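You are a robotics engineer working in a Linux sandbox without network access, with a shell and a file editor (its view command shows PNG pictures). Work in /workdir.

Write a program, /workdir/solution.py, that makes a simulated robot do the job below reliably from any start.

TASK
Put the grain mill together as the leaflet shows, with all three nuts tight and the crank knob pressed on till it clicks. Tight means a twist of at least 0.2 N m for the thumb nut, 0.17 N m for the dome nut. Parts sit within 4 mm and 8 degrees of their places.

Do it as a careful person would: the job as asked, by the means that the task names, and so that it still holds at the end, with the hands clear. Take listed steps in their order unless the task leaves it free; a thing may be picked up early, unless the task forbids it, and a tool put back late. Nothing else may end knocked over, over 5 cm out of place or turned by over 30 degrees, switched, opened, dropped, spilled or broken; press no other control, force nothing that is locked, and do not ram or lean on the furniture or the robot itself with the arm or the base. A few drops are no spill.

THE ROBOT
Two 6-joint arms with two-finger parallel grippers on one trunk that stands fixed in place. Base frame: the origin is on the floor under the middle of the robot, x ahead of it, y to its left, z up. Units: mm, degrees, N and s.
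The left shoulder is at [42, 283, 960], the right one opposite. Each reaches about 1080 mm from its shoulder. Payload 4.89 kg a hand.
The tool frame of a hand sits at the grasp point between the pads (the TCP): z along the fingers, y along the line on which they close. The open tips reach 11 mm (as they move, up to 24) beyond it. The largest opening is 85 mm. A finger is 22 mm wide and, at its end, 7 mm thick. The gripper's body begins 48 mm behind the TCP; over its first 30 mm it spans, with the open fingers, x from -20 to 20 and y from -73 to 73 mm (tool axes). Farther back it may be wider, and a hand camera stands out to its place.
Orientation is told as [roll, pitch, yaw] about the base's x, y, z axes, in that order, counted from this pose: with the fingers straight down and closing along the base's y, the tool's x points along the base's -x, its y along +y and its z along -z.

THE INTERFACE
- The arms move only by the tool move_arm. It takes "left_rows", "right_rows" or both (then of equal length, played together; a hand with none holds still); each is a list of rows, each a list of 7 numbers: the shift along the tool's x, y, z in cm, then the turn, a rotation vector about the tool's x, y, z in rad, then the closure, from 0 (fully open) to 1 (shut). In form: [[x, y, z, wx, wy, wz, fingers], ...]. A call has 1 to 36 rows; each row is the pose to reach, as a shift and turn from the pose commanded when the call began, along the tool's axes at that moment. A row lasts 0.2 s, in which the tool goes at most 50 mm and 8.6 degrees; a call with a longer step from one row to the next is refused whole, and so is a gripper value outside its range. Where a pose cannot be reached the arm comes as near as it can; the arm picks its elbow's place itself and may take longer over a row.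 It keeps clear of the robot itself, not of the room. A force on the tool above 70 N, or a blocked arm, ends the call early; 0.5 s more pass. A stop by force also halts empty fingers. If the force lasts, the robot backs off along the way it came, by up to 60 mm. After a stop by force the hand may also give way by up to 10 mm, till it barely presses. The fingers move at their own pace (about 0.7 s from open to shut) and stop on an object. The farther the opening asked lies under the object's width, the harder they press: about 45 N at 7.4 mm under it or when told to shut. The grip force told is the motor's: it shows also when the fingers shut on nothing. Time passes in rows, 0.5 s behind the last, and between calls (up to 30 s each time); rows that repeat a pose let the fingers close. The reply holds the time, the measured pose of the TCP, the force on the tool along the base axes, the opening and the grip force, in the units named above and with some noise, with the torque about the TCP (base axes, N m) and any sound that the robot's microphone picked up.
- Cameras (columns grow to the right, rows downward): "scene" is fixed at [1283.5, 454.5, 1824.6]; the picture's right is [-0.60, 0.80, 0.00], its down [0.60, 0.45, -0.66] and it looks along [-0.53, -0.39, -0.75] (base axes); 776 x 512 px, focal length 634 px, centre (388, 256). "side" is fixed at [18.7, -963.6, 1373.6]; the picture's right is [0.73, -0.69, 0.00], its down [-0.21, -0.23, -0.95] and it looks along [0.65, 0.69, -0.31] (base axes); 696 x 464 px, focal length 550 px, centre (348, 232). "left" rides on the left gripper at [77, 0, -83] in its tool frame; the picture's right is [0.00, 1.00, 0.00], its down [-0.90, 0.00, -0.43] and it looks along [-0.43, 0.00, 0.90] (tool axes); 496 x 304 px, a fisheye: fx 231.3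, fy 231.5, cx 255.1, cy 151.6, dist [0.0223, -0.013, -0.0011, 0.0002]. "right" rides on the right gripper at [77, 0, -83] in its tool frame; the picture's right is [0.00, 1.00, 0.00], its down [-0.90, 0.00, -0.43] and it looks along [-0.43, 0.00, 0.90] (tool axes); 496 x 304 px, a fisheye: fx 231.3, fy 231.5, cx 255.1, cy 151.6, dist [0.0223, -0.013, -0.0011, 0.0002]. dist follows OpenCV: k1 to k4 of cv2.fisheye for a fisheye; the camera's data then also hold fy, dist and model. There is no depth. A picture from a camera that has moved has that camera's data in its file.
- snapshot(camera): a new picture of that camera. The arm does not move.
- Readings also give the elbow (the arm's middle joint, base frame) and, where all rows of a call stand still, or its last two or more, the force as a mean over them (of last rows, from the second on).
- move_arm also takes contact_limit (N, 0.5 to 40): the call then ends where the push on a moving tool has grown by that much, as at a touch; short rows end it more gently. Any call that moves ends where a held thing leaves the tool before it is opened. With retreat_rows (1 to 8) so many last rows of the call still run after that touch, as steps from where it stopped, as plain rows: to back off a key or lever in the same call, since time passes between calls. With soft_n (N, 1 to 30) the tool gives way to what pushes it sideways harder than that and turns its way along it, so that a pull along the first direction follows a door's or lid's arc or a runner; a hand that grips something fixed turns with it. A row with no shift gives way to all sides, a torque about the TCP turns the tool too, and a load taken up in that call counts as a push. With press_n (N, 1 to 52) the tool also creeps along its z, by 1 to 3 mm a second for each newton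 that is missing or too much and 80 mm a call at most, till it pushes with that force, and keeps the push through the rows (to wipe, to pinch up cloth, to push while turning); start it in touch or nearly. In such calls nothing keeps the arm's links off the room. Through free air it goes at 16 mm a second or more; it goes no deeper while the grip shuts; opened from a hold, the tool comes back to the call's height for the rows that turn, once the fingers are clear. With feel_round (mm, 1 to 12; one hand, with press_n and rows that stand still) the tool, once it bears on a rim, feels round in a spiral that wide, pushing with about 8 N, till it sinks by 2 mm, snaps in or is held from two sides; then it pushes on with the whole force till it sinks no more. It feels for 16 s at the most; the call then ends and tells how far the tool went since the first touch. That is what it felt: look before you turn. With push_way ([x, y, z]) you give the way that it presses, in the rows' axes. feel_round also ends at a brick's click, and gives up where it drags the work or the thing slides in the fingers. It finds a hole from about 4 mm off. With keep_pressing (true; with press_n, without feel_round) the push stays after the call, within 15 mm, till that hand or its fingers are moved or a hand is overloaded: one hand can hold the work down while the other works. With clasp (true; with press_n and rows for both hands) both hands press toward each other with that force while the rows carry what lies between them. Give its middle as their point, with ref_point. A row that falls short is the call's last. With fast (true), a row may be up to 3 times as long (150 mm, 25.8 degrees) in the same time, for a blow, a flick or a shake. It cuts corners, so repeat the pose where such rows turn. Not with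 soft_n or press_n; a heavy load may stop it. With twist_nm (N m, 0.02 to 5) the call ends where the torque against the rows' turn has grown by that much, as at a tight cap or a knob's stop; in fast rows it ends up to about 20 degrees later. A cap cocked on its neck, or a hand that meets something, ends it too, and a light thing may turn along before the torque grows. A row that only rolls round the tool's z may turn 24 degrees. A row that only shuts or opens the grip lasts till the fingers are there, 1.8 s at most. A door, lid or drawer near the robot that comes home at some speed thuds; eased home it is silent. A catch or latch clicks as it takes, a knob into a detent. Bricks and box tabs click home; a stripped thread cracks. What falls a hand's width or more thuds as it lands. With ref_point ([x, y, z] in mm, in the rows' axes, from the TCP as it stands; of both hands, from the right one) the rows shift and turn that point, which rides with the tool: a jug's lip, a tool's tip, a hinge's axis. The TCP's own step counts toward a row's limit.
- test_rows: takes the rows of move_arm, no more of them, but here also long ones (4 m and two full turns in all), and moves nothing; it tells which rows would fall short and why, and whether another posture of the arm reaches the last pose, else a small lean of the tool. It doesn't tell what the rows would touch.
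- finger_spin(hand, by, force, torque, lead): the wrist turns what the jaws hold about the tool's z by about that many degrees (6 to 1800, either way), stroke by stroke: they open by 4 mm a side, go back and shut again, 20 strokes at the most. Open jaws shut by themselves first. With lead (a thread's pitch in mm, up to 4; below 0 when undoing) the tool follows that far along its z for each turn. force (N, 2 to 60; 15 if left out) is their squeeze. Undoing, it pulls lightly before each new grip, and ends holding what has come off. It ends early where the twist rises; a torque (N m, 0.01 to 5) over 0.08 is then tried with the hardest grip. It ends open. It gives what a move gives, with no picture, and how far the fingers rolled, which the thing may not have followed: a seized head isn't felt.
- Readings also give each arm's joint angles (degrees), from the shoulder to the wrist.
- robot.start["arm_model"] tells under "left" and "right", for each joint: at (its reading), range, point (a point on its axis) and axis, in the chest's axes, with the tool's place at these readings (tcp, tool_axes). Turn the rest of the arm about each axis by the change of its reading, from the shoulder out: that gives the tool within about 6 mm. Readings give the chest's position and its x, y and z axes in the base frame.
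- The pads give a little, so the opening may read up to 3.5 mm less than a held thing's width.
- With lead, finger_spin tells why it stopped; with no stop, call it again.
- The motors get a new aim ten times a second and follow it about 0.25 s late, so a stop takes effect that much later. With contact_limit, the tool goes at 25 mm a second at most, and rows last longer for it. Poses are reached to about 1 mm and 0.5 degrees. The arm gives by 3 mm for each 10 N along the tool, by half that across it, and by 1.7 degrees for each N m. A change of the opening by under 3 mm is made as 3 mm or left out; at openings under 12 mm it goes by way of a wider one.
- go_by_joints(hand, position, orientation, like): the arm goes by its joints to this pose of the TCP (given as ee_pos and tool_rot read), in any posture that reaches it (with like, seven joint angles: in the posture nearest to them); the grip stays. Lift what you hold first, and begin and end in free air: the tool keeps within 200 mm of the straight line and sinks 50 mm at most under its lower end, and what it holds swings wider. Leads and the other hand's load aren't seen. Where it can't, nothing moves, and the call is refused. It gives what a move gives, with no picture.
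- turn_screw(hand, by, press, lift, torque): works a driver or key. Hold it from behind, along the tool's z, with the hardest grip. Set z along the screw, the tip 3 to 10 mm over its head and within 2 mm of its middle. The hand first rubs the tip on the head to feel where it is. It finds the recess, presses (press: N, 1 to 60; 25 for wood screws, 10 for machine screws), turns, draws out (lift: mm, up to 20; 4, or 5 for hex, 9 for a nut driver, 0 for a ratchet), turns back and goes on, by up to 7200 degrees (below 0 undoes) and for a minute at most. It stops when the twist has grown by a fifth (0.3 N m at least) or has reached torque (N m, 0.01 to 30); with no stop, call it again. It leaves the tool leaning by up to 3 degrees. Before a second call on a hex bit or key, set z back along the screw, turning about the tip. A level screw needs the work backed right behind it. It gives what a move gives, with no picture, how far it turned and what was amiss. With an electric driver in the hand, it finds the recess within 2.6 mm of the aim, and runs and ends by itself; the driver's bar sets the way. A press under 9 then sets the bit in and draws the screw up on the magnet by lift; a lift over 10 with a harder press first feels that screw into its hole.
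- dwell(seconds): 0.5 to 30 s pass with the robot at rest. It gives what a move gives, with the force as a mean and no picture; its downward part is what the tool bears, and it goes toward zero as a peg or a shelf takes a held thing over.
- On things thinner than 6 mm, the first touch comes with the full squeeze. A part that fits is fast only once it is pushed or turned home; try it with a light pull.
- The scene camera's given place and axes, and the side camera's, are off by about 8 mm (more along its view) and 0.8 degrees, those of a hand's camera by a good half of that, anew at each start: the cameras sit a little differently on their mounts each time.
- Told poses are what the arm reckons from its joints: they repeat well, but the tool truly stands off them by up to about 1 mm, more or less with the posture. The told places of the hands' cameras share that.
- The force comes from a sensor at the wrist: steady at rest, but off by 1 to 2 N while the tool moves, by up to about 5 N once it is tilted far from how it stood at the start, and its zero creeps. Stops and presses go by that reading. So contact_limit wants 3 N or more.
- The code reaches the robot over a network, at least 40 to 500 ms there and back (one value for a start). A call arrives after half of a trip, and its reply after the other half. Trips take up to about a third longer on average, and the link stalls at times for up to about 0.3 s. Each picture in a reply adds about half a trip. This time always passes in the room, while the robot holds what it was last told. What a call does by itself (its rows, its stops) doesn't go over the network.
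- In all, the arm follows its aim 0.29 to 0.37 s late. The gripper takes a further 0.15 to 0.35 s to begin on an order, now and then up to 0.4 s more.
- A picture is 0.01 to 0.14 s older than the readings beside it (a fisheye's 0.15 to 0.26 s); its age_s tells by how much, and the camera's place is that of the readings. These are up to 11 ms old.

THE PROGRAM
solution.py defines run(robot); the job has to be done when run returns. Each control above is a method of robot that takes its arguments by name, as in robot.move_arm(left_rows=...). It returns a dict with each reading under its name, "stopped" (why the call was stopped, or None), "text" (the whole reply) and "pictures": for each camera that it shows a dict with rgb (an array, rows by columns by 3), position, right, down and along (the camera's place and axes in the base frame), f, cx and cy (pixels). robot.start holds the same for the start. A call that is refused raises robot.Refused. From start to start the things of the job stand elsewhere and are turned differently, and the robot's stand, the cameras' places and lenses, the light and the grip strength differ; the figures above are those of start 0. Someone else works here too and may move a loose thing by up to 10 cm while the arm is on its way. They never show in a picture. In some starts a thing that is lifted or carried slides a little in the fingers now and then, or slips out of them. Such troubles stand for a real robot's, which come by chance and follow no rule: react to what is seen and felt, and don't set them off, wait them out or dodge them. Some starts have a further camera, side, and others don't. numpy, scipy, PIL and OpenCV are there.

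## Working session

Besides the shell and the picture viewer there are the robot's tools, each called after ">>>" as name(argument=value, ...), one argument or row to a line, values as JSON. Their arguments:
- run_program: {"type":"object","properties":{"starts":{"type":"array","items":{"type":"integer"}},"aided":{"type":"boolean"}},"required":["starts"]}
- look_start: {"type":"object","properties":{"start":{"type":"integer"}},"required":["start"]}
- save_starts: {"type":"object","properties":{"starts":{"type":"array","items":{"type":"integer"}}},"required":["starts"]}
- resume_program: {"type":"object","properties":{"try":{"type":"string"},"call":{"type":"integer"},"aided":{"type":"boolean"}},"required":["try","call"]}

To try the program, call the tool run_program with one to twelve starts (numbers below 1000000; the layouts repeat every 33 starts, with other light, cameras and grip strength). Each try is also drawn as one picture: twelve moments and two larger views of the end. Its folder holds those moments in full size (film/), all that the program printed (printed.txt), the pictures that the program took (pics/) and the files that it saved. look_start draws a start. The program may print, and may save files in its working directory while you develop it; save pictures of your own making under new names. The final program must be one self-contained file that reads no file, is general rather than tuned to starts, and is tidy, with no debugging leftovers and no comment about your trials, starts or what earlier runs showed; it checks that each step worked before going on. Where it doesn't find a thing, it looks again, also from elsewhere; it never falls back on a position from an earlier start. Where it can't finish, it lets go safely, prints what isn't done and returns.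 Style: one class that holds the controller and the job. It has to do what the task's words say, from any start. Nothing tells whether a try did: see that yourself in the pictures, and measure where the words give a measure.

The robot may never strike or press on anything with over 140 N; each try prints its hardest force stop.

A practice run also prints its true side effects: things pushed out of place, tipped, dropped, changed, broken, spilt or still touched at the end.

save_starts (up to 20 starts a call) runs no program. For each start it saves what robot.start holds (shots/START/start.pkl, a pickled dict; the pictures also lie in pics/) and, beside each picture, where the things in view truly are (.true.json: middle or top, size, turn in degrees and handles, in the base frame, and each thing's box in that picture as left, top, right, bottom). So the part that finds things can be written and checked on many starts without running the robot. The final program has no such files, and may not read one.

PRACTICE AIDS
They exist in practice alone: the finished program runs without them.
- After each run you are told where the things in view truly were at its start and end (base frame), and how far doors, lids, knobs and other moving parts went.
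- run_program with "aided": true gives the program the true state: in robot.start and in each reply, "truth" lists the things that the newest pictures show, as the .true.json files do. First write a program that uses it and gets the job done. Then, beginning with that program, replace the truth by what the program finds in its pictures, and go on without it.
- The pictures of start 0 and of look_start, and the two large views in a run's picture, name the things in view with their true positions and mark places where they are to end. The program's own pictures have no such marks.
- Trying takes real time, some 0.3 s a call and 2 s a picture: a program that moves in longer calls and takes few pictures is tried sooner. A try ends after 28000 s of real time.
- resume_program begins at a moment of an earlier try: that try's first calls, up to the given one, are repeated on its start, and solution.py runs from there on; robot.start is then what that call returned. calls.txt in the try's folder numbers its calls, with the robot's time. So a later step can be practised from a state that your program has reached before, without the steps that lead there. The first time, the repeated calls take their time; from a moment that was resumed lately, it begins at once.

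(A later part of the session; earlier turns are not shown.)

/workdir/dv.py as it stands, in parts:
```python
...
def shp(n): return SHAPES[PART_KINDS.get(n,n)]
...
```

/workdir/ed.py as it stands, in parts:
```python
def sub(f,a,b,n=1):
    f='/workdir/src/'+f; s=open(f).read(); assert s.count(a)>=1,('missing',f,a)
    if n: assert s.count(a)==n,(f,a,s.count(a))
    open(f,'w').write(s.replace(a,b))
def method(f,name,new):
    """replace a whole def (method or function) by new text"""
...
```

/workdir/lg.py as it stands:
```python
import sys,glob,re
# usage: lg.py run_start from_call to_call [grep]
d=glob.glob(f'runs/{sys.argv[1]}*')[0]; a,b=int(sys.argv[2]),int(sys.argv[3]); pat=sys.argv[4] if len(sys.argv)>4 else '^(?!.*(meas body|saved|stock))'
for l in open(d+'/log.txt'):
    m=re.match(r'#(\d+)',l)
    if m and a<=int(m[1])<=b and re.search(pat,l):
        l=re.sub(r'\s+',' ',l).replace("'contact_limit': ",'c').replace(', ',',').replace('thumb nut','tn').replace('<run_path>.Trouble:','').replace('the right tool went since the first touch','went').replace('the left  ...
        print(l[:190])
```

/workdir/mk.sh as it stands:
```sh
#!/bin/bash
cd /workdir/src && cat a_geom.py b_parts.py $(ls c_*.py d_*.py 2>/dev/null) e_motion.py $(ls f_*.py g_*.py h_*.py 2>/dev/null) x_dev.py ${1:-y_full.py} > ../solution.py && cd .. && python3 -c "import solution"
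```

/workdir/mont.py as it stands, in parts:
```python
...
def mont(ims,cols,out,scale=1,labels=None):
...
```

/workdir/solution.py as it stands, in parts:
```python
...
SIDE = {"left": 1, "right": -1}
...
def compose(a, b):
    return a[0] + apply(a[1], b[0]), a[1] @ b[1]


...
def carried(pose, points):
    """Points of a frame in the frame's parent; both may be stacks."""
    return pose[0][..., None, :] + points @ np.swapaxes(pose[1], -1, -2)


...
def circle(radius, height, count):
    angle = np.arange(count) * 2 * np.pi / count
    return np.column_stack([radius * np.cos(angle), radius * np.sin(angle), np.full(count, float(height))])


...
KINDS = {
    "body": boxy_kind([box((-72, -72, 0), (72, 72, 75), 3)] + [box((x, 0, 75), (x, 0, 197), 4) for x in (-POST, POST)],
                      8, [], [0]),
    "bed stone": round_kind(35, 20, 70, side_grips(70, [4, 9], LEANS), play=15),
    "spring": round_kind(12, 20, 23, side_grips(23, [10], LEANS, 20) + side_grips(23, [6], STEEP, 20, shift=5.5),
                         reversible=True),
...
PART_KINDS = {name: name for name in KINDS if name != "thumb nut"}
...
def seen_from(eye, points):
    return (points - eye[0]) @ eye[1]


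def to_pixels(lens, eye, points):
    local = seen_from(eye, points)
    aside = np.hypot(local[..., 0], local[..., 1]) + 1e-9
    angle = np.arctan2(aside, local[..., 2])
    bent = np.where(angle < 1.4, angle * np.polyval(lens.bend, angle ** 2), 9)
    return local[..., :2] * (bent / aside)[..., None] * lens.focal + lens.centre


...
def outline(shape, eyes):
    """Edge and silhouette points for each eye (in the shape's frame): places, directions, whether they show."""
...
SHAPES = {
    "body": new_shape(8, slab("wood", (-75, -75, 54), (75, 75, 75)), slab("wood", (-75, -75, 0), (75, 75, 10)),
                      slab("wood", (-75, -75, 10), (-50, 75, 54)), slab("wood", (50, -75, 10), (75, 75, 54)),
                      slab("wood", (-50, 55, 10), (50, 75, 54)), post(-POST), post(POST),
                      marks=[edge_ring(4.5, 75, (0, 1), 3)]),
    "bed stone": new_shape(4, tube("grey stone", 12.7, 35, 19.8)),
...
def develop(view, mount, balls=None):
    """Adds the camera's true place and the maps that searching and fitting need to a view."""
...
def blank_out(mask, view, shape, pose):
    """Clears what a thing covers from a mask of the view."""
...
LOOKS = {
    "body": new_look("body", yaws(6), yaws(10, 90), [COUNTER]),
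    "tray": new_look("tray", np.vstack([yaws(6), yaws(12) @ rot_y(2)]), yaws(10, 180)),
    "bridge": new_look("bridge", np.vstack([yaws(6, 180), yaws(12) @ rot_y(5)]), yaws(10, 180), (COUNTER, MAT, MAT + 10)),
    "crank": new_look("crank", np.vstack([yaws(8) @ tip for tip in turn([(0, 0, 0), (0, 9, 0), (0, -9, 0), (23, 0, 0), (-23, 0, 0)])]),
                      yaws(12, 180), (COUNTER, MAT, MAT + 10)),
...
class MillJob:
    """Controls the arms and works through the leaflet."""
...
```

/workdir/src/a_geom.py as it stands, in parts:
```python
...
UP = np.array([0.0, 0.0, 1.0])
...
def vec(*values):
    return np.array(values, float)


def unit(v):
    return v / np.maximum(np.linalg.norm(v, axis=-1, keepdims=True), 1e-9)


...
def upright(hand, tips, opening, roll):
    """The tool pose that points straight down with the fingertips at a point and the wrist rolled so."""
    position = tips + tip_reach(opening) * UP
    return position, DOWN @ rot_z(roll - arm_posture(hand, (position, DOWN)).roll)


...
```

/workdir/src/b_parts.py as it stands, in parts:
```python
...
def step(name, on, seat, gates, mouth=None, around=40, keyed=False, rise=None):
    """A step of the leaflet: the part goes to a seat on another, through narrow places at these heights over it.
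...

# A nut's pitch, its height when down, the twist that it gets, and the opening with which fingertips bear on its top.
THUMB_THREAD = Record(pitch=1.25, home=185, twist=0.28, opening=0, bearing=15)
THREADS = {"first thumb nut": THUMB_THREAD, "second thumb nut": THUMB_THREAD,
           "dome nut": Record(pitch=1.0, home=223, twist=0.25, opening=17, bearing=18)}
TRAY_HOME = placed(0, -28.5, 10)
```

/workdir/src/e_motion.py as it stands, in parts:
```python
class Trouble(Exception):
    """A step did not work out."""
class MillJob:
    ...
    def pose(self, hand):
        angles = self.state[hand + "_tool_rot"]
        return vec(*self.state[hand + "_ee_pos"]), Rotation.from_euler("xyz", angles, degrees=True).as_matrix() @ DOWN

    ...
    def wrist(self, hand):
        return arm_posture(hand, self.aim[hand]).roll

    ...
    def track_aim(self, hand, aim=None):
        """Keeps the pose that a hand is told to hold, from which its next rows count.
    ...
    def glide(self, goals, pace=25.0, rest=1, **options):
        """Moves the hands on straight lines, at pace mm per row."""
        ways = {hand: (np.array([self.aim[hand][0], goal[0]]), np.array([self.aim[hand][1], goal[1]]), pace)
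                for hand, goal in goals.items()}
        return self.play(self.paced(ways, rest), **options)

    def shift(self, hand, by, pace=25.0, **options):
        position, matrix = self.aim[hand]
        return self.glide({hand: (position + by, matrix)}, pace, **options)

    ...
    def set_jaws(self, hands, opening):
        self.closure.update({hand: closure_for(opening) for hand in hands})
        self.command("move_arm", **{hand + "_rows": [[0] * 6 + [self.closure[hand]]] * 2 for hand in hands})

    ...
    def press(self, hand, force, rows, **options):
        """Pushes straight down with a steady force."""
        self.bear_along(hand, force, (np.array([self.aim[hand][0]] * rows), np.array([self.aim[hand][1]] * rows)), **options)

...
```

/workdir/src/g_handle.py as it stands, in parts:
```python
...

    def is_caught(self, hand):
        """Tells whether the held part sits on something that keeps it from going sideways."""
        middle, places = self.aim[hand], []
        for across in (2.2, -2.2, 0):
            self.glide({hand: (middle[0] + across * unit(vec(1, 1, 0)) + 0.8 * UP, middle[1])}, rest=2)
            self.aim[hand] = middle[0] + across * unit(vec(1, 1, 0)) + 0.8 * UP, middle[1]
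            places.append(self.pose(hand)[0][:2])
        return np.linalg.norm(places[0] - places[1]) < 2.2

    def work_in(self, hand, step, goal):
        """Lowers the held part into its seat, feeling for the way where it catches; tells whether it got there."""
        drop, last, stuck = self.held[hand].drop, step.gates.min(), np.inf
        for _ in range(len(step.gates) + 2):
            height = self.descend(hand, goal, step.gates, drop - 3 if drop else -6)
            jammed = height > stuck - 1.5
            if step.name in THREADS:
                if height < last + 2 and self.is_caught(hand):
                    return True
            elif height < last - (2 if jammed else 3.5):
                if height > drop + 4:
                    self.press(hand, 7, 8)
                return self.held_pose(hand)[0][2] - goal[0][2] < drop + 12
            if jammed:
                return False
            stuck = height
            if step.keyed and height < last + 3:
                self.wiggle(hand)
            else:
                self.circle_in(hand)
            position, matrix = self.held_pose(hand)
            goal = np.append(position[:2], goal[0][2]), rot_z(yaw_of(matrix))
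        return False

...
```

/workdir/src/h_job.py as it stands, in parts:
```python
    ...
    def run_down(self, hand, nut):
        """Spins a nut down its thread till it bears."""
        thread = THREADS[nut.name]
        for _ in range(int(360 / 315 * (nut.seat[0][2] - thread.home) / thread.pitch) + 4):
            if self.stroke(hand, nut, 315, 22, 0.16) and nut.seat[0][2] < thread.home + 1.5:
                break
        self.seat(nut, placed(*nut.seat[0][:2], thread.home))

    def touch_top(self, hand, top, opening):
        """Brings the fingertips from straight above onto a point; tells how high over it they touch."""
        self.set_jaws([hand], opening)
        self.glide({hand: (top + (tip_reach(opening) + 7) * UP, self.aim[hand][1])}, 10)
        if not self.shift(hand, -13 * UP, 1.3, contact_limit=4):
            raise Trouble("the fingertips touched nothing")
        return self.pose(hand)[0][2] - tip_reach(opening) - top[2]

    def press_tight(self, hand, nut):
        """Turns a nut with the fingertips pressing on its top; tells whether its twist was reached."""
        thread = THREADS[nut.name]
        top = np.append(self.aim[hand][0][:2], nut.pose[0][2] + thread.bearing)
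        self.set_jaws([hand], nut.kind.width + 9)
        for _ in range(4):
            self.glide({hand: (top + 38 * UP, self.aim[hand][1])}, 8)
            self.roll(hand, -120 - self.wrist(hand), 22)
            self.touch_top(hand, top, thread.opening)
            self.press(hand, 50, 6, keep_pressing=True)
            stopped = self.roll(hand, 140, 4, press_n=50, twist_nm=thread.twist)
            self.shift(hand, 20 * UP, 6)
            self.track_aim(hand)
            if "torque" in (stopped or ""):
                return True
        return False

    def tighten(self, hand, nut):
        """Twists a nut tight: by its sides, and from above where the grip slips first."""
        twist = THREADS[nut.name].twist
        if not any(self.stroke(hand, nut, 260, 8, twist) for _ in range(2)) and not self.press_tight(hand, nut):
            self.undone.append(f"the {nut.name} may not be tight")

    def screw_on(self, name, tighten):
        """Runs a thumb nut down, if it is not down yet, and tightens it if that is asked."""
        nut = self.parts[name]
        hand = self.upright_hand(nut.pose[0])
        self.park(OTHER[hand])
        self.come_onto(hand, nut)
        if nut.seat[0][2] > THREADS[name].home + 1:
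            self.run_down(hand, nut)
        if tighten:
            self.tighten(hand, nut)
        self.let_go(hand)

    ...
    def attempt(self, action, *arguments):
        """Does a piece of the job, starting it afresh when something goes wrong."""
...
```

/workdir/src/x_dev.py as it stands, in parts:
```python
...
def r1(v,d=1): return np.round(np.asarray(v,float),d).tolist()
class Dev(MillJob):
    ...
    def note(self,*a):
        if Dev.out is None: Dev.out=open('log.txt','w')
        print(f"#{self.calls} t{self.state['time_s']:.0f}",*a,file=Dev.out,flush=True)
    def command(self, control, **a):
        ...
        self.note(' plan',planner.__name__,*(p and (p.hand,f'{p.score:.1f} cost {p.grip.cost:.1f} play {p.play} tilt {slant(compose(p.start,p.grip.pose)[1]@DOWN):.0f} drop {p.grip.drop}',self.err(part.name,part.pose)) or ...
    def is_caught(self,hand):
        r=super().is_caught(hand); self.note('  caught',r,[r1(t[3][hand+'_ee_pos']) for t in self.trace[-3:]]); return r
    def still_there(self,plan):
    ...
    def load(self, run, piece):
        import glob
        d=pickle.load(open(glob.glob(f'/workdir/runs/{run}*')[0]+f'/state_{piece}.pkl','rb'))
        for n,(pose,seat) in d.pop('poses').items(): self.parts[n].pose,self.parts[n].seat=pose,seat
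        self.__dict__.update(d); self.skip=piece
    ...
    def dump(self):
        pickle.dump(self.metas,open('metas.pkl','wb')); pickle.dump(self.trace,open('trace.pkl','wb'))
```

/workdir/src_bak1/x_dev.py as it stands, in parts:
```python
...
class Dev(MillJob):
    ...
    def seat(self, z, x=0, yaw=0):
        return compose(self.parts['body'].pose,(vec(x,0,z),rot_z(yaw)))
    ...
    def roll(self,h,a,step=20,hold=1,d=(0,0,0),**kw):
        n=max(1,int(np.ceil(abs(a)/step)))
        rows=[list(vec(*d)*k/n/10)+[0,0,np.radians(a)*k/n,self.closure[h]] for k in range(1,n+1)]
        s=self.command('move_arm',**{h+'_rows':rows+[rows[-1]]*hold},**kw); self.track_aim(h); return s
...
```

```bash
cd /workdir && cat ed.py && python - <<'E'
from ed import *
method('h_job.py','press_tight','''    def press_tight(self, hand, nut):
        """Turns a nut on a little with the fingertips pressing on its top; gives the greatest twist felt."""
        thread, felt = THREADS[nut.name], 0
        top = np.append(self.aim[hand][0][:2], nut.pose[0][2] + thread.bearing)
        self.set_jaws([hand], nut.kind.width + 9)
        self.glide({hand: upright(hand, top + 10 * UP, nut.kind.width, -20)[:1] + (self.aim[hand][1],)}, 8)
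        self.roll(hand, -20 - self.wrist(hand), 22)
        self.command("dwell", seconds=0.5)
        idle = self.state[hand + "_moment"][2]
        self.touch_top(hand, top, thread.opening)
        self.press(hand, 50, 6, keep_pressing=True)
        for _ in range(4):
            if felt < thread.twist:
                self.roll(hand, 9, 2.5, press_n=50, keep_pressing=True)
                felt = max(felt, self.state[hand + "_moment"][2] - idle)
        self.shift(hand, 20 * UP, 6)
        self.track_aim(hand)
        return felt
''')
method('h_job.py','tighten','''    def tighten(self, hand, nut):
        """Twists a nut tight from above, as a grip on its sides slips too early."""
        thread, felt = THREADS[nut.name], 0
        for _ in range(4):
            felt = max(felt, self.press_tight(hand, nut))
            if felt > thread.twist:
                return
        if felt < thread.tight:
            raise Trouble(f"the {nut.name} is not tight")
''')
sub('h_job.py','''        self.glide({hand: upright(hand, top + 10 * UP, nut.kind.width, -20)[:1] + (self.aim[hand][1],)}, 8)
''','''        self.glide({hand: (top + 38 * UP, self.aim[hand][1])}, 8)
''')
sub('h_job.py','''        if nut.seat[0][2] > THREADS[name].home + 1:
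            self.run_down(hand, nut)
''','''        self.run_down(hand, nut)
''')
sub('h_job.py','"""Runs a thumb nut down, if it is not down yet, and tightens it if that is asked."""','"""Runs a thumb nut down, and tightens it if that is asked."""')
sub('b_parts.py','''# A nut's pitch, its height when down, the twist that it gets, and the opening with which fingertips bear on its top.
THUMB_THREAD = Record(pitch=1.25, home=185, twist=0.28, opening=0, bearing=15)''','''# A nut's pitch, its height when down, the twist that it needs and the one that it gets, a shift that its thread
# does not give way to, and the opening and height at which fingertips bear on its top.
THUMB_THREAD = Record(pitch=1.25, home=185, tight=0.2, twist=0.27, shake=2.5, opening=11, bearing=15)''')
sub('b_parts.py','twist=0.25, opening=17','tight=0.17, twist=0.24, shake=4.3, opening=17')
method('g_handle.py','is_caught','''    def is_caught(self, hand, shake):
        """Tells whether the held nut sits on its thread, which keeps it from going sideways."""
        middle, places = self.aim[hand], []
        for across in (shake, -shake, 0):
            goal = middle[0] + across * unit(vec(1, 1, 0)) + 0.8 * UP, middle[1]
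            self.glide({hand: goal}, 3, rest=2)
            self.aim[hand] = goal
            places.append(self.pose(hand)[0][:2])
        return np.linalg.norm(places[0] - places[1]) < 2 * shake - 2
''')
sub('g_handle.py','self.is_caught(hand):','self.is_caught(hand, THREADS[step.name].shake):')
sub('x_dev.py','''    def is_caught(self,hand):
        r=super().is_caught(hand); self.note('  caught',r,[r1(t[3][hand+'_ee_pos']) for t in self.trace[-3:]]); return r''','''    def is_caught(self,hand,shake):
        r=super().is_caught(hand,shake); a,b=[t[3] for t in self.trace[-3:-1]]
        self.note('  caught',r,r1(np.linalg.norm(vec(*a[hand+'_ee_pos'])-b[hand+'_ee_pos'])),'of',2*shake,'dF',r1(vec(*a[hand+'_force'])-b[hand+'_force'])); return r
    def press_tight(self,hand,nut):
        r=super().press_tight(hand,nut); self.note('  felt',nut.name,round(r,2)); return r''')
E
cat > src/y_exp.py <<'E'
def run(robot):
    j=Dev(robot); j.load('029_start12',17)
    try:
        j.attempt(j.mount_thumb_nut,'second thumb nut',True); j.piece-=1
        j.run()
    finally: j.dump()
E
./mk.sh y_exp.py; grep -n "def upright" -A8 src/a_geom.py
```

```text
def sub(f,a,b,n=1):
    f='/workdir/src/'+f; s=open(f).read(); assert s.count(a)>=1,('missing',f,a)
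    if n: assert s.count(a)==n,(f,a,s.count(a))
    open(f,'w').write(s.replace(a,b))
def method(f,name,new):
    """replace a whole def (method or function) by new text"""
    import re
    f='/workdir/src/'+f; L=open(f).read().split('\n')
    i=[k for k,l in enumerate(L) if re.match(r'\s*def '+name+r'\(',l)]; assert len(i)==1,(name,i); i=i[0]
    ind=len(L[i])-len(L[i].lstrip()); j=i+1
    while j<len(L) and (not L[j].strip() or len(L[j])-len(L[j].lstrip())>ind): j+=1
    while not L[j-1].strip(): j-=1
    if L[i-1].strip().startswith('@'): i-=1
    L[i:j]=new.strip('\n').split('\n') if new.strip() else []
    if not new.strip() and not L[i-1].strip() and i<len(L) and not L[i].strip(): del L[i]
    open(f,'w').write('\n'.join(L))
163:def upright(hand, tips, opening, roll):
164-    """The tool pose that points straight down with the fingertips at a point and the wrist rolled so."""
165-    position = tips + tip_reach(opening) * UP
166-    return position, DOWN @ rot_z(roll - arm_posture(hand, (position, DOWN)).roll)
167-
168-
169-def strain(matrices):
170-    """How awkward it is to pick something up with the tool leaning so, or with one finger lower than the other."""
171-    return (slant(matrices @ DOWN) / 40) ** 2 + (matrices[..., 2, 1] / 0.14) ** 2
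```

>>> resume_program(
  try="029_start12",
  call=432,
  aided=true,
)

```text
start 12: the program crashed; ended at 1322 s after 43 calls; force stops 0; side effects: none; picture: runs/031_start12/film.png
truly, at the start (base frame, mm): mill body middle [649.0, -80.0, 1013.0], turned -170.0 degrees; bed stone middle [716.0, 135.0, 933.0], turned -177.0 degrees; mill spring middle [725.0, -390.0, 933.0], turned -90.0 degrees; runner stone middle [592.0, 250.0, 934.0], turned -90.0 degrees; mill spindle middle [710.0, 205.0, 1011.0], turned -90.0 degrees; feed cone middle [725.0, -340.0, 934.0], turned -90.0 degrees; stone casing middle [736.0, 296.0, 948.0], turned -90.0 degrees; grain hopper middle [611.0, 484.0, 951.0], turned 82.0 degrees; mill bridge middle [650.0, -213.0, 938.0], turned 0.0 degrees; bronze bushing middle [613.0, -319.0, 932.0], turned -133.0 degrees; nylon collar middle [553.0, -407.0, 933.0], turned 115.0 degrees; mill crank middle [714.0, -273.0, 944.0], turned 18.0 degrees; flour tray middle [588.0, 113.0, 946.0], turned -11.0 degrees; thumb nut middle [536.0, -294.0, 928.0], turned -91.0 degrees; thumb nut middle [556.0, -361.0, 930.0], turned 44.0 degrees; dome nut middle [630.0, -277.0, 933.0], turned 92.0 degrees
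truly, at the end (base frame, mm): mill body middle [650.0, -72.0, 1013.0], turned -91.0 degrees; mill spindle middle [650.0, -71.0, 1062.0], turned -123.0 degrees; feed cone middle [650.0, -72.0, 1043.0], turned 5.0 degrees; stone casing middle [649.0, -71.0, 1015.0], turned -117.0 degrees; grain hopper middle [648.0, -72.0, 1061.0], turned 31.0 degrees; mill bridge middle [650.0, -72.0, 1095.0], turned 89.0 degrees; bronze bushing middle [651.0, -71.0, 1100.0], turned -106.0 degrees; nylon collar middle [651.0, -71.0, 1120.0], turned 149.0 degrees; mill crank middle [675.0, -31.0, 1139.0], turned 57.0 degrees; flour tray middle [588.0, 113.0, 946.0], turned -11.0 degrees; thumb nut middle [648.0, -134.0, 1107.0], turned 143.0 degrees; thumb nut middle [651.0, -10.0, 1107.0], turned 57.0 degrees; dome nut middle [630.0, -277.0, 933.0], turned 92.0 degrees; crank knob middle [675.0, -335.0, 946.0], turned -90.0 degrees; leaflet middle [717.0, -651.0, 1048.0], turned -101.0 degrees; crank board middle [650.0, -305.0, 925.0], turned -90.0 degrees
the fingers did not get round the second thumb nut
the fingers did not get round the second thumb nut
the fingers did not get round the second thumb nut
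the fingers did not get round the second thumb nut
Traceback (most recent call last):
  File "solution.py", line 2205, in attempt
    return action(*arguments)
  File "solution.py", line 2235, in mount_thumb_nut
    self.screw_on(name, tighten)
    ~~~~~~~~~~~~~^^^^^^^^^^^^^^^
  File "solution.py", line 2068, in screw_on
    self.come_onto(hand, nut)
    ~~~~~~~~~~~~~~^^^^^^^^^^^
  File "solution.py", line 2000, in come_onto
    raise Trouble(f"the fingers did not get round the {nut.name}")
<run_path>.Trouble: the fingers did not get round the second thumb nut

The above exception was the direct cause of the following exception:

Traceback (most recent call last):
  File "solution.py", line 2383, in run
    j.attempt(j.mount_thumb_nut,'second thumb nut',True); j.piece-=1
    ~~~~~~~~~^^^^^^^^^^^^^^^^^^^^^^^^^^^^^^^^^^^^^^^^^^^
  File "solution.py", line 2366, in attempt
    super().attempt(action,*a); self.piece+=1; self.save()
    ~~~~~~~~~~~~~~~^^^^^^^^^^^
  File "solution.py", line 2210, in attempt
    raise Trouble(str(trouble)) from trouble
<run_path>.Trouble: the fingers did not get round the second thumb nut
```

```bash
cd /workdir && sed -i "s/'second thumb nut',True/'first thumb nut',True/" src/y_exp.py && ./mk.sh y_exp.py
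```

```text
(no output)
```

>>> resume_program(
  try="029_start12",
  call=432,
  aided=true,
)

```text
start 12: the program ran to its end; ended at 1811 s after 246 calls; force stops 0; side effects: none; picture: runs/032_start12/film.png
truly, at the start (base frame, mm): mill body middle [649.0, -80.0, 1013.0], turned -170.0 degrees; bed stone middle [716.0, 135.0, 933.0], turned -177.0 degrees; mill spring middle [725.0, -390.0, 933.0], turned -90.0 degrees; runner stone middle [592.0, 250.0, 934.0], turned -90.0 degrees; mill spindle middle [710.0, 205.0, 1011.0], turned -90.0 degrees; feed cone middle [725.0, -340.0, 934.0], turned -90.0 degrees; stone casing middle [736.0, 296.0, 948.0], turned -90.0 degrees; grain hopper middle [611.0, 484.0, 951.0], turned 82.0 degrees; mill bridge middle [650.0, -213.0, 938.0], turned 0.0 degrees; bronze bushing middle [613.0, -319.0, 932.0], turned -133.0 degrees; nylon collar middle [553.0, -407.0, 933.0], turned 115.0 degrees; mill crank middle [714.0, -273.0, 944.0], turned 18.0 degrees; flour tray middle [588.0, 113.0, 946.0], turned -11.0 degrees; thumb nut middle [536.0, -294.0, 928.0], turned -91.0 degrees; thumb nut middle [556.0, -361.0, 930.0], turned 44.0 degrees; dome nut middle [630.0, -277.0, 933.0], turned 92.0 degrees
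truly, at the end (base frame, mm): mill body middle [650.0, -72.0, 1013.0], turned -91.0 degrees; runner stone middle [649.0, -71.0, 1021.0], turned 77.0 degrees; mill spindle middle [649.0, -72.0, 1061.0], turned 83.0 degrees; feed cone middle [650.0, -71.0, 1043.0], turned -146.0 degrees; stone casing middle [649.0, -72.0, 1015.0], turned -117.0 degrees; grain hopper middle [648.0, -72.0, 1061.0], turned 31.0 degrees; mill bridge middle [650.0, -72.0, 1095.0], turned 89.0 degrees; bronze bushing middle [649.0, -72.0, 1100.0], turned -76.0 degrees; nylon collar middle [649.0, -72.0, 1120.0], turned 174.0 degrees; mill crank middle [647.0, -117.0, 1145.0], turned -93.0 degrees; flour tray middle [588.0, 113.0, 946.0], turned -11.0 degrees; thumb nut middle [648.0, -134.0, 1107.0], turned 141.0 degrees; thumb nut middle [651.0, -10.0, 1107.0], turned 57.0 degrees; dome nut middle [649.0, -72.0, 1149.0], turned -43.0 degrees; crank knob middle [645.0, -162.0, 1162.0], turned 98.0 degrees; leaflet middle [717.0, -651.0, 1048.0], turned -101.0 degrees
truly, parts that move: kitchen scale tare button slides from 0 (shut) to 2 (open) mm: -0 at the start, -0 to -0 on the way, -0 at the end
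the dome nut is not tight
the mill is not where it was
the body was not found
the body was not found
the body was not found
Not done: slide the tray in
```

```bash
cd /workdir && python lg.py 032 0 250 | cut -c1-160 | grep -v "{'press_n': 50,'keep"
```

```text
(no output)
```

View /workdir/runs/032_start12/film.png

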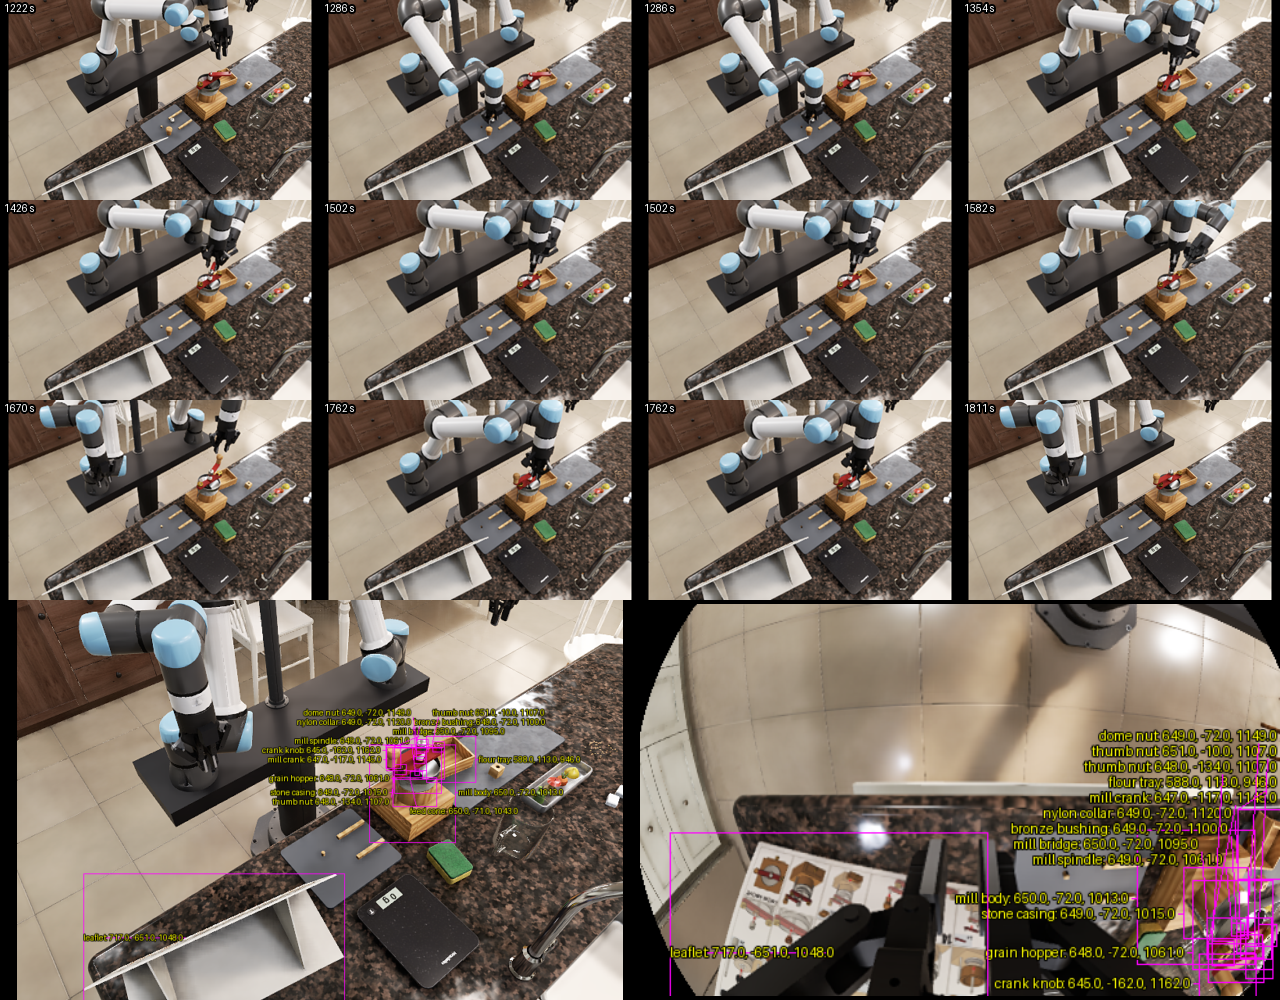

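```bash
cd /workdir && python lg.py 032 430 700 | cut -c1-150 | awk '/press_n.: 50,/{printf "%s ", $0 ~ /Mz/ ? gensub(/.*(F [^ ]*) Mz ([^ ]*) op ([^ ]*).*/,"\\1:\\2:\\3",1) : ""; next} {print}'; grep "meas body" runs/032*/log.txt | tail -12 | cut -c1-130
```

```text
#432 t1223 == 17 mount_thumb_nut first tn True cpu 1 
#436 t1232 meas first tn 2 0.60 [-0.0,-0.5,0.0] [0.0,1.0,0.0] err [0.0,-0.7,0.4] tilt 1/0 yaw -91/143 
#438 t1237 meas first tn 1 0.56 [0.1,-0.4,0.0] [-0.0,-0.0,0.0] err [0.2,-1.1,0.3] tilt 0/0 yaw -91/143 
#440 t1241 r {c8} [62.1,-0.8,213.5] F [-0.3,-0.3,-0.6] Mz 0.02 op 34.0 0.0 q -155 
#442 t1244 r {'twist_nm': 0.16} [61.8,-0.0,213.6] F [-0.3,0.4,0.3] Mz -0.1 op 26.0 26.7 q -149 STOP 2 (right hand): the torque grew by the amount aske
#449 t1257 r {c4} [62.1,0.3,224.3] F [-0.6,-0.1,0.4] Mz 0.01 op 10.4 0.0 q -20 STOP 10 (right) 
#450 t1259 r {'press_n': 49.4,'keep_pressing': True} [61.9,-0.1,224.1] F [-1.2,-0.7,49.6] Mz 0.03 op 11.6 2.1 q -20 
F [0.7,-1.5,49.8]:0.27:11.6 #452 t1263 felt first tn 0.29 
#456 t1270 meas first tn 2 0.60 [0.1,0.3,0.2] [0.4,-1.0,-0.0] err [-0.0,-0.3,0.6] tilt 1/0 yaw -91/141 
#456 t1270 == 17 mount_dome_nut cpu 2 
#460 t1279 confirm dome nut True 2 0.45 err [0.1,-0.1,0.5] tilt 0/0 yaw -0/92 
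#462 t1283 plan plan_step right -4.2 cost 0.0 play 14 tilt 0 drop 0 err [0.1,-0.1,0.0] tilt 0/0 yaw -0/92 
#463 t1286 r {c8} [205.7,-14.6,34.6] F [-0.2,-0.4,-0.2] Mz 0.02 op 37.6 0.0 q 7 
#467 t1294 gauge [-0.1,0.1,-0.1] [-0.1,-0.1,0.0] 0.56 err [-0.0,-0.1,-0.4] tilt 0/0 yaw 17/116 
#467 t1294 meas spindle focus 1 0.54 [0.1,0.4,-0.0] [-0.0,0.0,-0.0] err [0.1,0.0,-0.5] tilt 0/1 yaw -27/-118 
#469 t1297 gauge [-0.1,0.1,-0.1] [-0.1,-0.2,0.0] 0.47 err [0.2,-0.1,-0.4] tilt 0/0 yaw 18/116 
#469 t1297 meas spindle focus 2 0.51 [-0.2,0.1,-0.0] [-0.0,-0.0,0.0] err [-0.5,-0.1,-0.5] tilt 0/1 yaw -27/-118 
#470 t1301 r {c5} [-0.3,0.1,229.2] F [0.1,0.0,0.2] Mz 0.03 op 24.0 26.3 q 1 STOP 13 (right) 
#473 t1308 caught True 5.2 of 8.6 dF [-8.5,-7.6,-0.4] 
#478 t1317 meas dome nut 2 0.60 [-0.0,0.8,0.7] [0.5,-0.3,-0.0] err [-0.6,0.4,0.5] tilt 1/0 yaw 18/116 
#482 t1324 spin crank 153.3 err [-0.3,-1.8,5.0] tilt 0/7 yaw 62/62 
#487 t1344 meas dome nut 1 0.47 [-0.9,0.3,0.0] [-0.0,0.0,-0.0] err [-0.8,-0.2,-0.2] tilt 0/0 yaw 18/116 
#489 t1348 r {c8} [0.4,-1.1,257.9] F [-0.5,0.2,-0.1] Mz 0.03 op 33.2 0.1 q -155 
#491 t1354 r {'twist_nm': 0.16} [0.2,-0.5,256.5] F [-0.4,-0.1,-0.1] Mz 0.04 op 24.0 26.8 q 160 
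#493 t1364 r {'twist_nm': 0.16} [0.3,-0.8,256.1] F [-0.3,-0.3,0.0] Mz 0.03 op 24.0 26.8 q 160 
#495 t1373 r {'twist_nm': 0.16} [0.0,-0.7,255.0] F [-0.7,-0.2,-0.8] Mz 0.04 op 24.0 27.0 q 160 
#497 t1383 r {'twist_nm': 0.16} [-0.2,-0.6,253.8] F [-0.6,-0.4,-0.5] Mz 0.04 op 24.0 26.5 q 160 
#499 t1392 r {'twist_nm': 0.16} [-0.1,-0.7,253.3] F [-0.3,-0.6,-0.5] Mz 0.04 op 24.0 26.3 q 160 
#501 t1402 r {'twist_nm': 0.16} [-0.4,-0.6,251.7] F [-0.2,0.1,-0.8] Mz 0.08 op 24.0 27.0 q 160 
#503 t1414 r {'twist_nm': 0.16} [-0.3,-1.7,251.3] F [-2.8,1.8,-0.6] Mz 0.19 op 24.0 26.5 q 160 
#505 t1422 r {'twist_nm': 0.16} [0.2,-1.5,251.0] F [0.3,-1.0,-0.7] Mz -0.06 op 24.0 26.7 q -85 STOP 4 (right hand): the torque grew by the amount aske
#512 t1434 r {c4} [-0.2,-2.0,266.9] F [-0.6,0.0,-0.1] Mz 0.03 op 16.3 0.2 q -20 STOP 9 (right) 
#513 t1437 r {'press_n': 49.8,'keep_pressing': True} [0.1,-2.6,264.8] F [-0.9,0.8,48.6] Mz 0.03 op 19.6 15.8 q -20 
F [-1.5,0.8,50.9]:0.07:19.6 F [-1.1,1.1,49.3]:0.08:19.6 F [-1.0,1.0,48.9]:0.07:19.6 F [-1.5,0.9,48.5]:0.08:19.6 #518 t1447 r {} [-0.1,-1.2,268.5] F [-0.3,-1.1,1.6] Mz 0.01 op 12.8 0.0 q 16 STOP 7 (right hand): the held thing left the tool 
#518 t1447 felt dome nut 0.08 
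#525 t1458 r {c4} [-0.1,-1.4,266.6] F [-0.6,0.2,-0.2] Mz 0.04 op 17.2 0.2 q -20 STOP 9 (right) 
#526 t1461 r {'press_n': 49.8,'keep_pressing': True} [-0.1,-2.3,264.5] F [-0.7,0.0,48.1] Mz 0.04 op 19.6 16.0 q -20 
F [0.0,-0.4,50.5]:0.04:19.6 F [-0.4,0.1,50.5]:0.06:19.6 F [-1.5,-0.3,50.8]:0.06:19.6 F [-0.9,-0.3,49.4]:0.07:20.4 #531 t1470 felt dome nut 0.06 
#538 t1482 r {c4} [-1.1,-0.7,266.6] F [-0.8,-0.2,-0.1] Mz 0.03 op 16.8 0.1 q -20 STOP 9 (right) 
#539 t1484 r {'press_n': 49.8,'keep_pressing': True} [-0.5,-1.8,264.7] F [-0.6,0.2,49.1] Mz 0.03 op 20.1 15.1 q -20 
F [-0.7,-0.9,49.8]:0.04:20.1 F [-0.2,-1.4,49.2]:0.07:20.1 F [-0.2,-1.4,49.3]:0.07:20.1 F [0.0,-1.4,50.8]:0.06:20.1 #544 t1494 felt dome nut 0.06 
#551 t1506 r {c4} [-0.5,-0.7,266.6] F [-0.3,-0.2,0.3] Mz 0.04 op 16.8 0.3 q -20 STOP 9 (right) 
#552 t1509 r {'press_n': 49.8,'keep_pressing': True} [-0.3,-1.8,264.0] F [-1.1,0.5,47.5] Mz 0.04 op 20.1 14.7 q -20 
F [-0.1,0.4,51.6]:0.05:20.1 F [-0.4,0.5,48.9]:0.07:20.4 F [-0.7,0.7,48.8]:0.06:20.4 F [-0.9,0.3,50.6]:0.07:20.4 #557 t1518 felt dome nut 0.06 
#557 t1518 !!!! CLEAR  the dome nut is not tight 
#559 t1523 r {} [26.1,-14.5,288.3] F [-0.2,-0.3,-0.7] Mz 0.03 op 16.8 0.1 q 15 STOP 3 (right hand): the held thing left the tool 
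#564 t1537 meas dome nut 2 0.57 [-0.2,-1.3,1.7] [0.5,-2.4,-0.0] err [-0.5,0.0,1.1] tilt 2/1 yaw -91/-97 
#568 t1544 spin crank -148.4 err [1.3,-0.6,1.0] tilt 0/2 yaw 120/120 
#573 t1564 meas dome nut 1 0.59 [-0.7,-1.9,0.0] [-0.0,-0.0,0.0] err [-0.4,0.2,-0.5] tilt 0/1 yaw -91/-97 
#575 t1569 r {c8} [-1.2,-1.6,251.5] F [-0.2,-0.3,-0.4] Mz 0.04 op 32.8 0.1 q -155 
#577 t1573 r {'twist_nm': 0.16} [-0.9,-1.4,251.5] F [0.4,-1.0,-1.0] Mz 0.12 op 24.0 27.4 q -26 STOP 8 (right hand): the torque grew by the amount aske
#584 t1585 r {c4} [-0.7,-1.5,266.1] F [-0.4,-0.3,0.2] Mz 0.02 op 16.8 0.2 q -20 STOP 9 (right) 
#585 t1588 r {'press_n': 49.7,'keep_pressing': True} [-0.6,-2.1,264.5] F [-0.4,-1.8,48.5] Mz 0.02 op 19.6 15.6 q -20 
F [0.6,-1.6,50.6]:0.1:19.2 F [1.1,-0.8,50.7]:0.15:19.2 F [0.4,-1.6,50.8]:0.1:19.2 F [0.2,-2.2,51.2]:0.26:19.6 #590 t1597 r {} [-0.6,-1.2,258.9] F [-0.6,-0.7,0.6] Mz 0.03 op 24.0 16.9 q 16 STOP 7 (right hand): the held thing left the tool 
#590 t1597 felt dome nut 0.27 
#592 t1604 r {} [-0.1,6.6,316.1] F [-0.6,-0.3,-0.9] Mz 0.01 op 16.3 0.1 q 19 STOP 6 (right hand): the held thing left the tool 
#595 t1607 spin crank -157.0 err [1.5,-0.8,0.0] tilt 0/1 yaw 111/111 
#599 t1620 meas dome nut 2 0.55 [0.0,-1.3,1.5] [1.5,-3.0,0.0] err [-0.6,0.0,1.0] tilt 3/1 yaw -91/160 
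#599 t1620 == 18 mount_knob cpu 21 
#603 t1628 confirm knob True 2 0.46 err [-0.6,-0.6,-0.1] tilt 1/0 yaw 0/-90 
#605 t1632 plan plan_step right -0.6 cost 0.0 play 14 tilt 2 drop 0 err [-0.6,-0.6,0.3] tilt 2/0 yaw 0/-90 
#606 t1636 r {c8} [264.0,30.4,55.1] F [-0.3,-0.4,-0.3] Mz 0.01 op 43.5 0.0 q -8 
#610 t1644 gauge [-0.0,-0.1,-0.1] [0.7,-0.8,-0.0] 0.42 err [-0.5,-0.7,0.1] tilt 1/2 yaw 37/-56 
#610 t1644 spin crank -157.2 err [1.7,-0.4,-0.0] tilt 0/1 yaw 111/111 
#610 t1644 meas crank focus 1 0.43 [1.0,0.9,0.0] [-0.0,0.0,0.0] err [0.4,0.2,-0.0] tilt 0/1 yaw 111/111 
#612 t1647 gauge [0.0,-0.1,-0.1] [0.8,-0.5,-0.0] 0.44 err [-0.8,-0.0,-0.6] tilt 1/3 yaw 37/-56 
#612 t1647 spin crank -157.4 err [1.8,-0.4,-0.0] tilt 0/1 yaw 111/111 
#612 t1647 meas crank focus 2 0.57 [1.2,0.6,0.0] [-0.0,0.0,0.0] err [0.8,0.4,-0.0] tilt 0/1 yaw 111/111 
#613 t1653 r {c5} [-84.4,-35.2,223.6] F [-0.3,-0.2,1.4] Mz 0.02 op 29.9 26.6 q -9 STOP 19 (right) 
#618 t1661 meas knob 2 0.53 [1.0,1.4,-1.5] [0.6,-2.2,-0.0] err [-0.6,-0.6,0.0] tilt 2/1 yaw 36/-59 
#621 t1670 meas knob 1 0.41 [0.9,1.3,-0.0] [-0.0,-0.0,-0.0] err [-1.3,-0.7,1.5] tilt 0/1 yaw 36/-59 
#624 t1676 l {c4} [-84.2,-35.0,294.2] F [-0.5,0.3,1.6] Mz 0.01 op 0.0 17.3 q 0 STOP 11 (left) 
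#625 t1679 l {'press_n': 28.1} [-85.4,-35.6,291.4] F [-1.5,2.6,27.7] Mz 0.0 op 0.0 17.0 q 0 heard: snap 
#626 t1681 == 19 set_crank cpu 25 
#629 t1690 meas dome nut 1 0.55 [-0.8,-1.0,0.0] [-0.0,-0.0,0.0] err [0.0,-0.8,-0.5] tilt 0/1 yaw -91/159 
#631 t1694 r {c8} [-0.4,-0.7,251.1] F [-0.5,-0.6,-0.4] Mz 0.02 op 32.5 0.1 q 79 
#639 t1710 spin crank -1.0 err [1.0,0.5,-0.0] tilt 0/0 yaw -92/-93 
#639 t1710 == 20 mount_tray cpu 29 
#643 t1722 confirm tray True 2 0.56 err [-1.1,0.6,-0.0] tilt 0/0 yaw -11/-11 
#645 t1727 plan plan_step right -2.7 cost 1.0 play 20 tilt 15 drop 0 err [-1.2,0.8,0.5] tilt 0/0 yaw -11/-11 
#646 t1731 r {c8} [-176.2,-115.3,46.4] F [-0.3,-0.1,0.2] Mz -0.01 op 25.7 0.0 q -45 
#650 t1740 gauge [-0.1,-0.2,-0.3] [1.0,-0.9,-0.2] 0.48 err [0.2,1.2,1.4] tilt 1/0 yaw -91/-91 
#650 t1740 !!!! CLEAR  the mill is not where it was 
#652 t1751 r {c5} [-184.4,-66.8,8.6] F [-0.2,0.1,1.0] Mz 0.02 op 5.3 24.8 q -45 STOP 26 (right) 
#660 t1769 !!!! CLEAR  the body was not found 
#667 t1787 !!!! CLEAR  the body was not found 
#674 t1805 !!!! CLEAR  the body was not found 
#675 t1811 !!!! CLEAR NoneType: None 
#564 t1537   meas body  2 0.87 [0.4, -0.3, -0.0] [0.0, 0.0, 0.2] err [-0.2, 0.4, 0.5] tilt 0/0 yaw -91/-91
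#568 t1544   meas body  2 0.82 [-0.1, 0.1, 0.0] [-0.0, 0.0, -0.1] err [-0.0, 0.5, 0.5] tilt 0/0 yaw -91/-91
#573 t1564   meas body  1 0.74 [-0.0, 0.5, 0.0] [-0.0, -0.0, 0.1] err [0.5, 0.5, 0.5] tilt 0/0 yaw -91/-91
#595 t1607   meas body  2 0.76 [0.2, -0.5, -0.0] [0.0, 0.0, -0.3] err [-0.0, 0.3, 0.5] tilt 0/0 yaw -92/-91
#599 t1620   meas body  2 0.85 [-0.2, 0.0, -0.0] [-0.0, -0.0, 0.2] err [-0.0, 0.5, 0.5] tilt 0/0 yaw -91/-91
#610 t1644   meas body  1 0.80 [-0.2, 0.1, 0.0] [0.0, 0.0, 0.1] err [0.1, 0.7, 0.5] tilt 0/0 yaw -91/-91
#612 t1647   meas body  2 0.77 [0.0, 0.0, -0.0] [-0.0, 0.0, 0.0] err [0.1, 0.7, 0.5] tilt 0/0 yaw -91/-91
#618 t1661   meas body  2 0.76 [0.1, -0.1, 0.0] [0.0, -0.0, 0.2] err [-0.0, 0.5, 0.5] tilt 0/0 yaw -91/-91
#621 t1670   meas body  1 0.65 [0.8, -1.7, 0.0] [-0.0, -0.0, -0.2] err [-1.8, -0.2, 0.5] tilt 0/0 yaw -91/-91
#629 t1690   meas body  1 0.84 [-0.6, 1.8, -0.0] [0.0, -0.0, -0.0] err [0.0, 0.4, 0.5] tilt 0/0 yaw -91/-91
#639 t1710   meas body  2 0.76 [-0.0, -0.2, -0.0] [0.0, 0.0, 0.1] err [-0.2, 0.4, 0.5] tilt 0/0 yaw -91/-91
#650 t1740   meas body  1 0.06 [-1.6, 0.9, 0.0] [-0.0, -0.0, -0.0] err [0.8, 2.0, 0.5] tilt 0/0 yaw -91/-91
```

```bash
cd /workdir && python - <<'E'
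import pickle
from solution import *
for c,ctl,ar,s in pickle.load(open('runs/032_start12/trace.pkl','rb')):
    if c in (485,491,497,499,501,503,504,505,506,513,517,530,543,556,573,577,585,587,589): print(c,s['left_ee_pos'],s['left_force'],s['left_tool_rot'],s['right_moment'])
E
ls runs/032_start12/film runs/032_start12/pics | tr '\n' ' ' | cut -c1-1200; cat mont.py | head -20
```

```text
485 [615.1, 23.9, 1144.1] [-1.4, -4.4, 2.2] [0.1, -44.9, -69.9] [0.02, -0.02, 0.02]
491 [615.1, 23.9, 1144.0] [-1.0, -4.3, 1.9] [0.1, -44.9, -69.9] [0.06, -0.08, 0.04]
497 [615.2, 23.9, 1144.1] [-0.7, -4.3, 2.3] [0.1, -44.9, -69.9] [0.04, -0.11, 0.04]
499 [615.2, 23.9, 1144.1] [-0.6, -4.2, 2.1] [0.1, -44.9, -69.9] [0.1, -0.04, 0.04]
501 [614.7, 24.3, 1144.9] [-1.1, -2.9, 4.7] [0.0, -44.9, -69.9] [0.01, -0.11, 0.08]
503 [614.7, 24.9, 1147.9] [0.2, -2.3, 10.7] [0.2, -45.2, -70.0] [0.01, -0.01, 0.19]
504 [614.4, 24.7, 1147.9] [-1.9, -2.4, 11.1] [0.1, -45.1, -70.0] [0.02, -0.06, 0.03]
505 [614.5, 25.1, 1149.4] [-2.0, -4.6, 6.3] [0.2, -45.2, -70.0] [0.01, 0.04, -0.06]
506 [614.7, 25.2, 1149.6] [-1.2, -4.9, 6.0] [0.2, -45.3, -70.1] [-0.01, -0.03, 0.01]
513 [613.6, 25.1, 1150.6] [-1.0, -4.8, 3.5] [0.3, -45.2, -70.1] [0.2, 0.01, 0.03]
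517 [613.6, 25.1, 1151.0] [-0.6, -5.0, 4.8] [0.3, -45.2, -70.1] [-0.06, -0.08, 0.08]
530 [612.8, 26.2, 1152.2] [-0.5, -4.6, 3.2] [0.3, -45.2, -70.1] [0.17, 0.0, 0.07]
543 [612.6, 26.2, 1153.0] [-0.4, -5.1, 3.8] [0.3, -45.2, -70.1] [-0.45, -0.06, 0.06]
556 [612.3, 26.7, 1153.0] [-0.3, -5.2, 3.1] [0.3, -45.2, -70.1] [0.28, -0.01, 0.07]
577 [650.1, 29.7, 1143.5] [-2.7, -4.6, 1.5] [-0.2, -44.8, -89.8] [0.2, 0.01, 0.12]
585 [649.2, 29.8, 1144.4] [-2.7, -4.6, 1.5] [-0.1, -44.8, -89.9] [-0.03, -0.16, 0.02]
587 [649.2, 29.9, 1144.4] [-2.6, -4.7, 1.4] [-0.1, -44.8, -89.9] [-0.11, -0.12, 0.15]
589 [649.7, 30.0, 1144.4] [-0.6, -4.3, 1.2] [0.0, -44.8, -89.9] [-0.08, 0.03, 0.26]
runs/032_start12/film: 00_1222s.png 01_1286s.png 02_1286s.png 03_1354s.png 04_1426s.png 05_1502s.png 06_1502s.png 07_1582s.png 08_1670s.png 09_1762s.png 10_1762s.png 11_1811s.png  runs/032_start12/pics: 482_right.json 482_right.png 484_left.json 484_left.png 485_right.json 485_right.png 487_right.json 487_right.png 489_right.json 489_right.png 491_right.json 491_right.png 507_right.json 507_right.png 509_right.json 509_right.png 511_right.json 511_right.png 513_right.json 513_right.png 515_right.json 515_right.png 521_right.json 521_right.png 523_right.json 523_right.png 530_right.json 530_right.png 532_right.json 532_right.png 534_right.json 534_right.png 536_right.json 536_right.png 541_right.json 541_right.png 619_right.json 619_right.png 621_right.json 621_right.png 623_right.json 623_right.png 625_right.json 625_right.png 630_right.json 630_right.png 651_right.json 651_right.png 653_right.json 653_right.png 655_right.json 655_right.png 657_right.json 657_right.png 659_right.json 659_right.png 661_right.json 661_right.png 663_right.json 663_right.png 668_right.json 668_right.png 670_right.json 670_right.png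 674_right.json 674_right.png 676_right.json 676_right.png 680_left.json
import sys,pickle,cv2,numpy as np
def mont(ims,cols,out,scale=1,labels=None):
    h=max(i.shape[0] for i in ims); w=max(i.shape[1] for i in ims)
    o=[]
    for k,i in enumerate(ims):
        t=np.zeros((h,w,3),np.uint8); t[:i.shape[0],:i.shape[1]]=i if i.ndim==3 else i[...,None]
        t=cv2.resize(t,None,fx=scale,fy=scale,interpolation=cv2.INTER_CUBIC)
        if labels: cv2.putText(t,str(labels[k]),(3,14),0,0.5,(0,255,255),1)
        o.append(t)
    while len(o)%cols: o.append(np.zeros_like(o[0]))
    cv2.imwrite(out,np.vstack([np.hstack(o[k:k+cols]) for k in range(0,len(o),cols)]))
def pic(r): return list(r['pictures'].values())[0]
def bgr(p): return np.ascontiguousarray(p['rgb'][...,::-1])
```

```bash
cd /workdir && export OMP_NUM_THREADS=1 && cat > rv.py <<'E'
"""views of a run, with the job's state as it was"""
import pickle,glob,sys,os
from dv import *
import solution
sys.modules['<run_path>']=solution
def metas(run):
    d=glob.glob(f'/workdir/runs/{run}*')[0]; M=pickle.load(open(d+'/metas.pkl','rb'))
    files=sorted(glob.glob(d+'/pics/*.png'),key=lambda f:int(os.path.basename(f).split('_')[0]))
    files=[f for f in files if 'left' in f or 'right' in f][-len(M):]
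    for m,f in zip(M,files): m['file']=f; m['dir']=d; assert m['hand'] in f,(f,m['hand'])
    return {m['call']:m for m in M}
def view(m,blank=False):
    mount=m['mount'] or pickle.load(open(sorted(glob.glob(m['dir']+'/state_*.pkl'))[0],'rb'))['mount'][m['hand']]
    v=develop(Record(rgb=cv2.imread(m['file'])[...,::-1].astype(np.float32),lens=m['lens'],tool=m['tool'],opening=m['opening']),mount); v.mount=mount; v.truth=m['truth']; v.hand=m['hand']
    if blank and m['held']: blank_out(v.clear,v,shp(m['held'][0]),compose(v.tool,m['held'][1]))
    return v
def job(m):
    j=MillJob.__new__(MillJob); d=pickle.load(open(sorted(glob.glob(m['dir']+'/state_*.pkl'))[0],'rb')); d.pop('poses'); j.__dict__.update(d)
    j.parts={name: Record(name=name, kind=KINDS[kind], look=LOOKS[kind], shape=SHAPES[kind], pose=m['poses'][name][0], seat=m['poses'][name][1], lost_at=None, perched=False, views=[], misses=[]) for name, kind in PART_KINDS.items()}
    j.body=j.parts['body']; j.held={h:None for h in SIDE}; return j
def draw(v,items,scale=1):
    im=cv2.resize(np.ascontiguousarray(v.rgb[...,::-1].astype(np.uint8)),None,fx=scale,fy=scale,interpolation=cv2.INTER_CUBIC)
    for (shape,pose),col in zip(items,[(0,255,0),(255,0,255),(0,255,255)]*9):
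        p,d,s=outline(shape,seen_from(pose,v.eye[0])[None])
        for x,y in (to_pixels(v.lens,v.eye,carried(pose,p[s]))+.5)*scale: cv2.circle(im,(int(x),int(y)),1,col,-1)
    return im
E
python - <<'E'
from rv import *
M=metas('032'); ks=[k for k in M if k>=648]; print(ks)
ims=[]
for k in ks[:4]:
    v=view(M[k]); ims.append(draw(v,[(SHAPES['body'],M[k]['poses']['body'][0])]))
for f in ('04_1426s','05_1502s'):
    ims.append(cv2.resize(cv2.imread(f'runs/032_start12/film/{f}.png')[110:262,400:648],None,fx=2,fy=2,interpolation=cv2.INTER_CUBIC))
mont(ims,2,'v.png')
E
```

```text
[650, 656, 658, 660, 663, 665, 667, 670, 672, 674]
```

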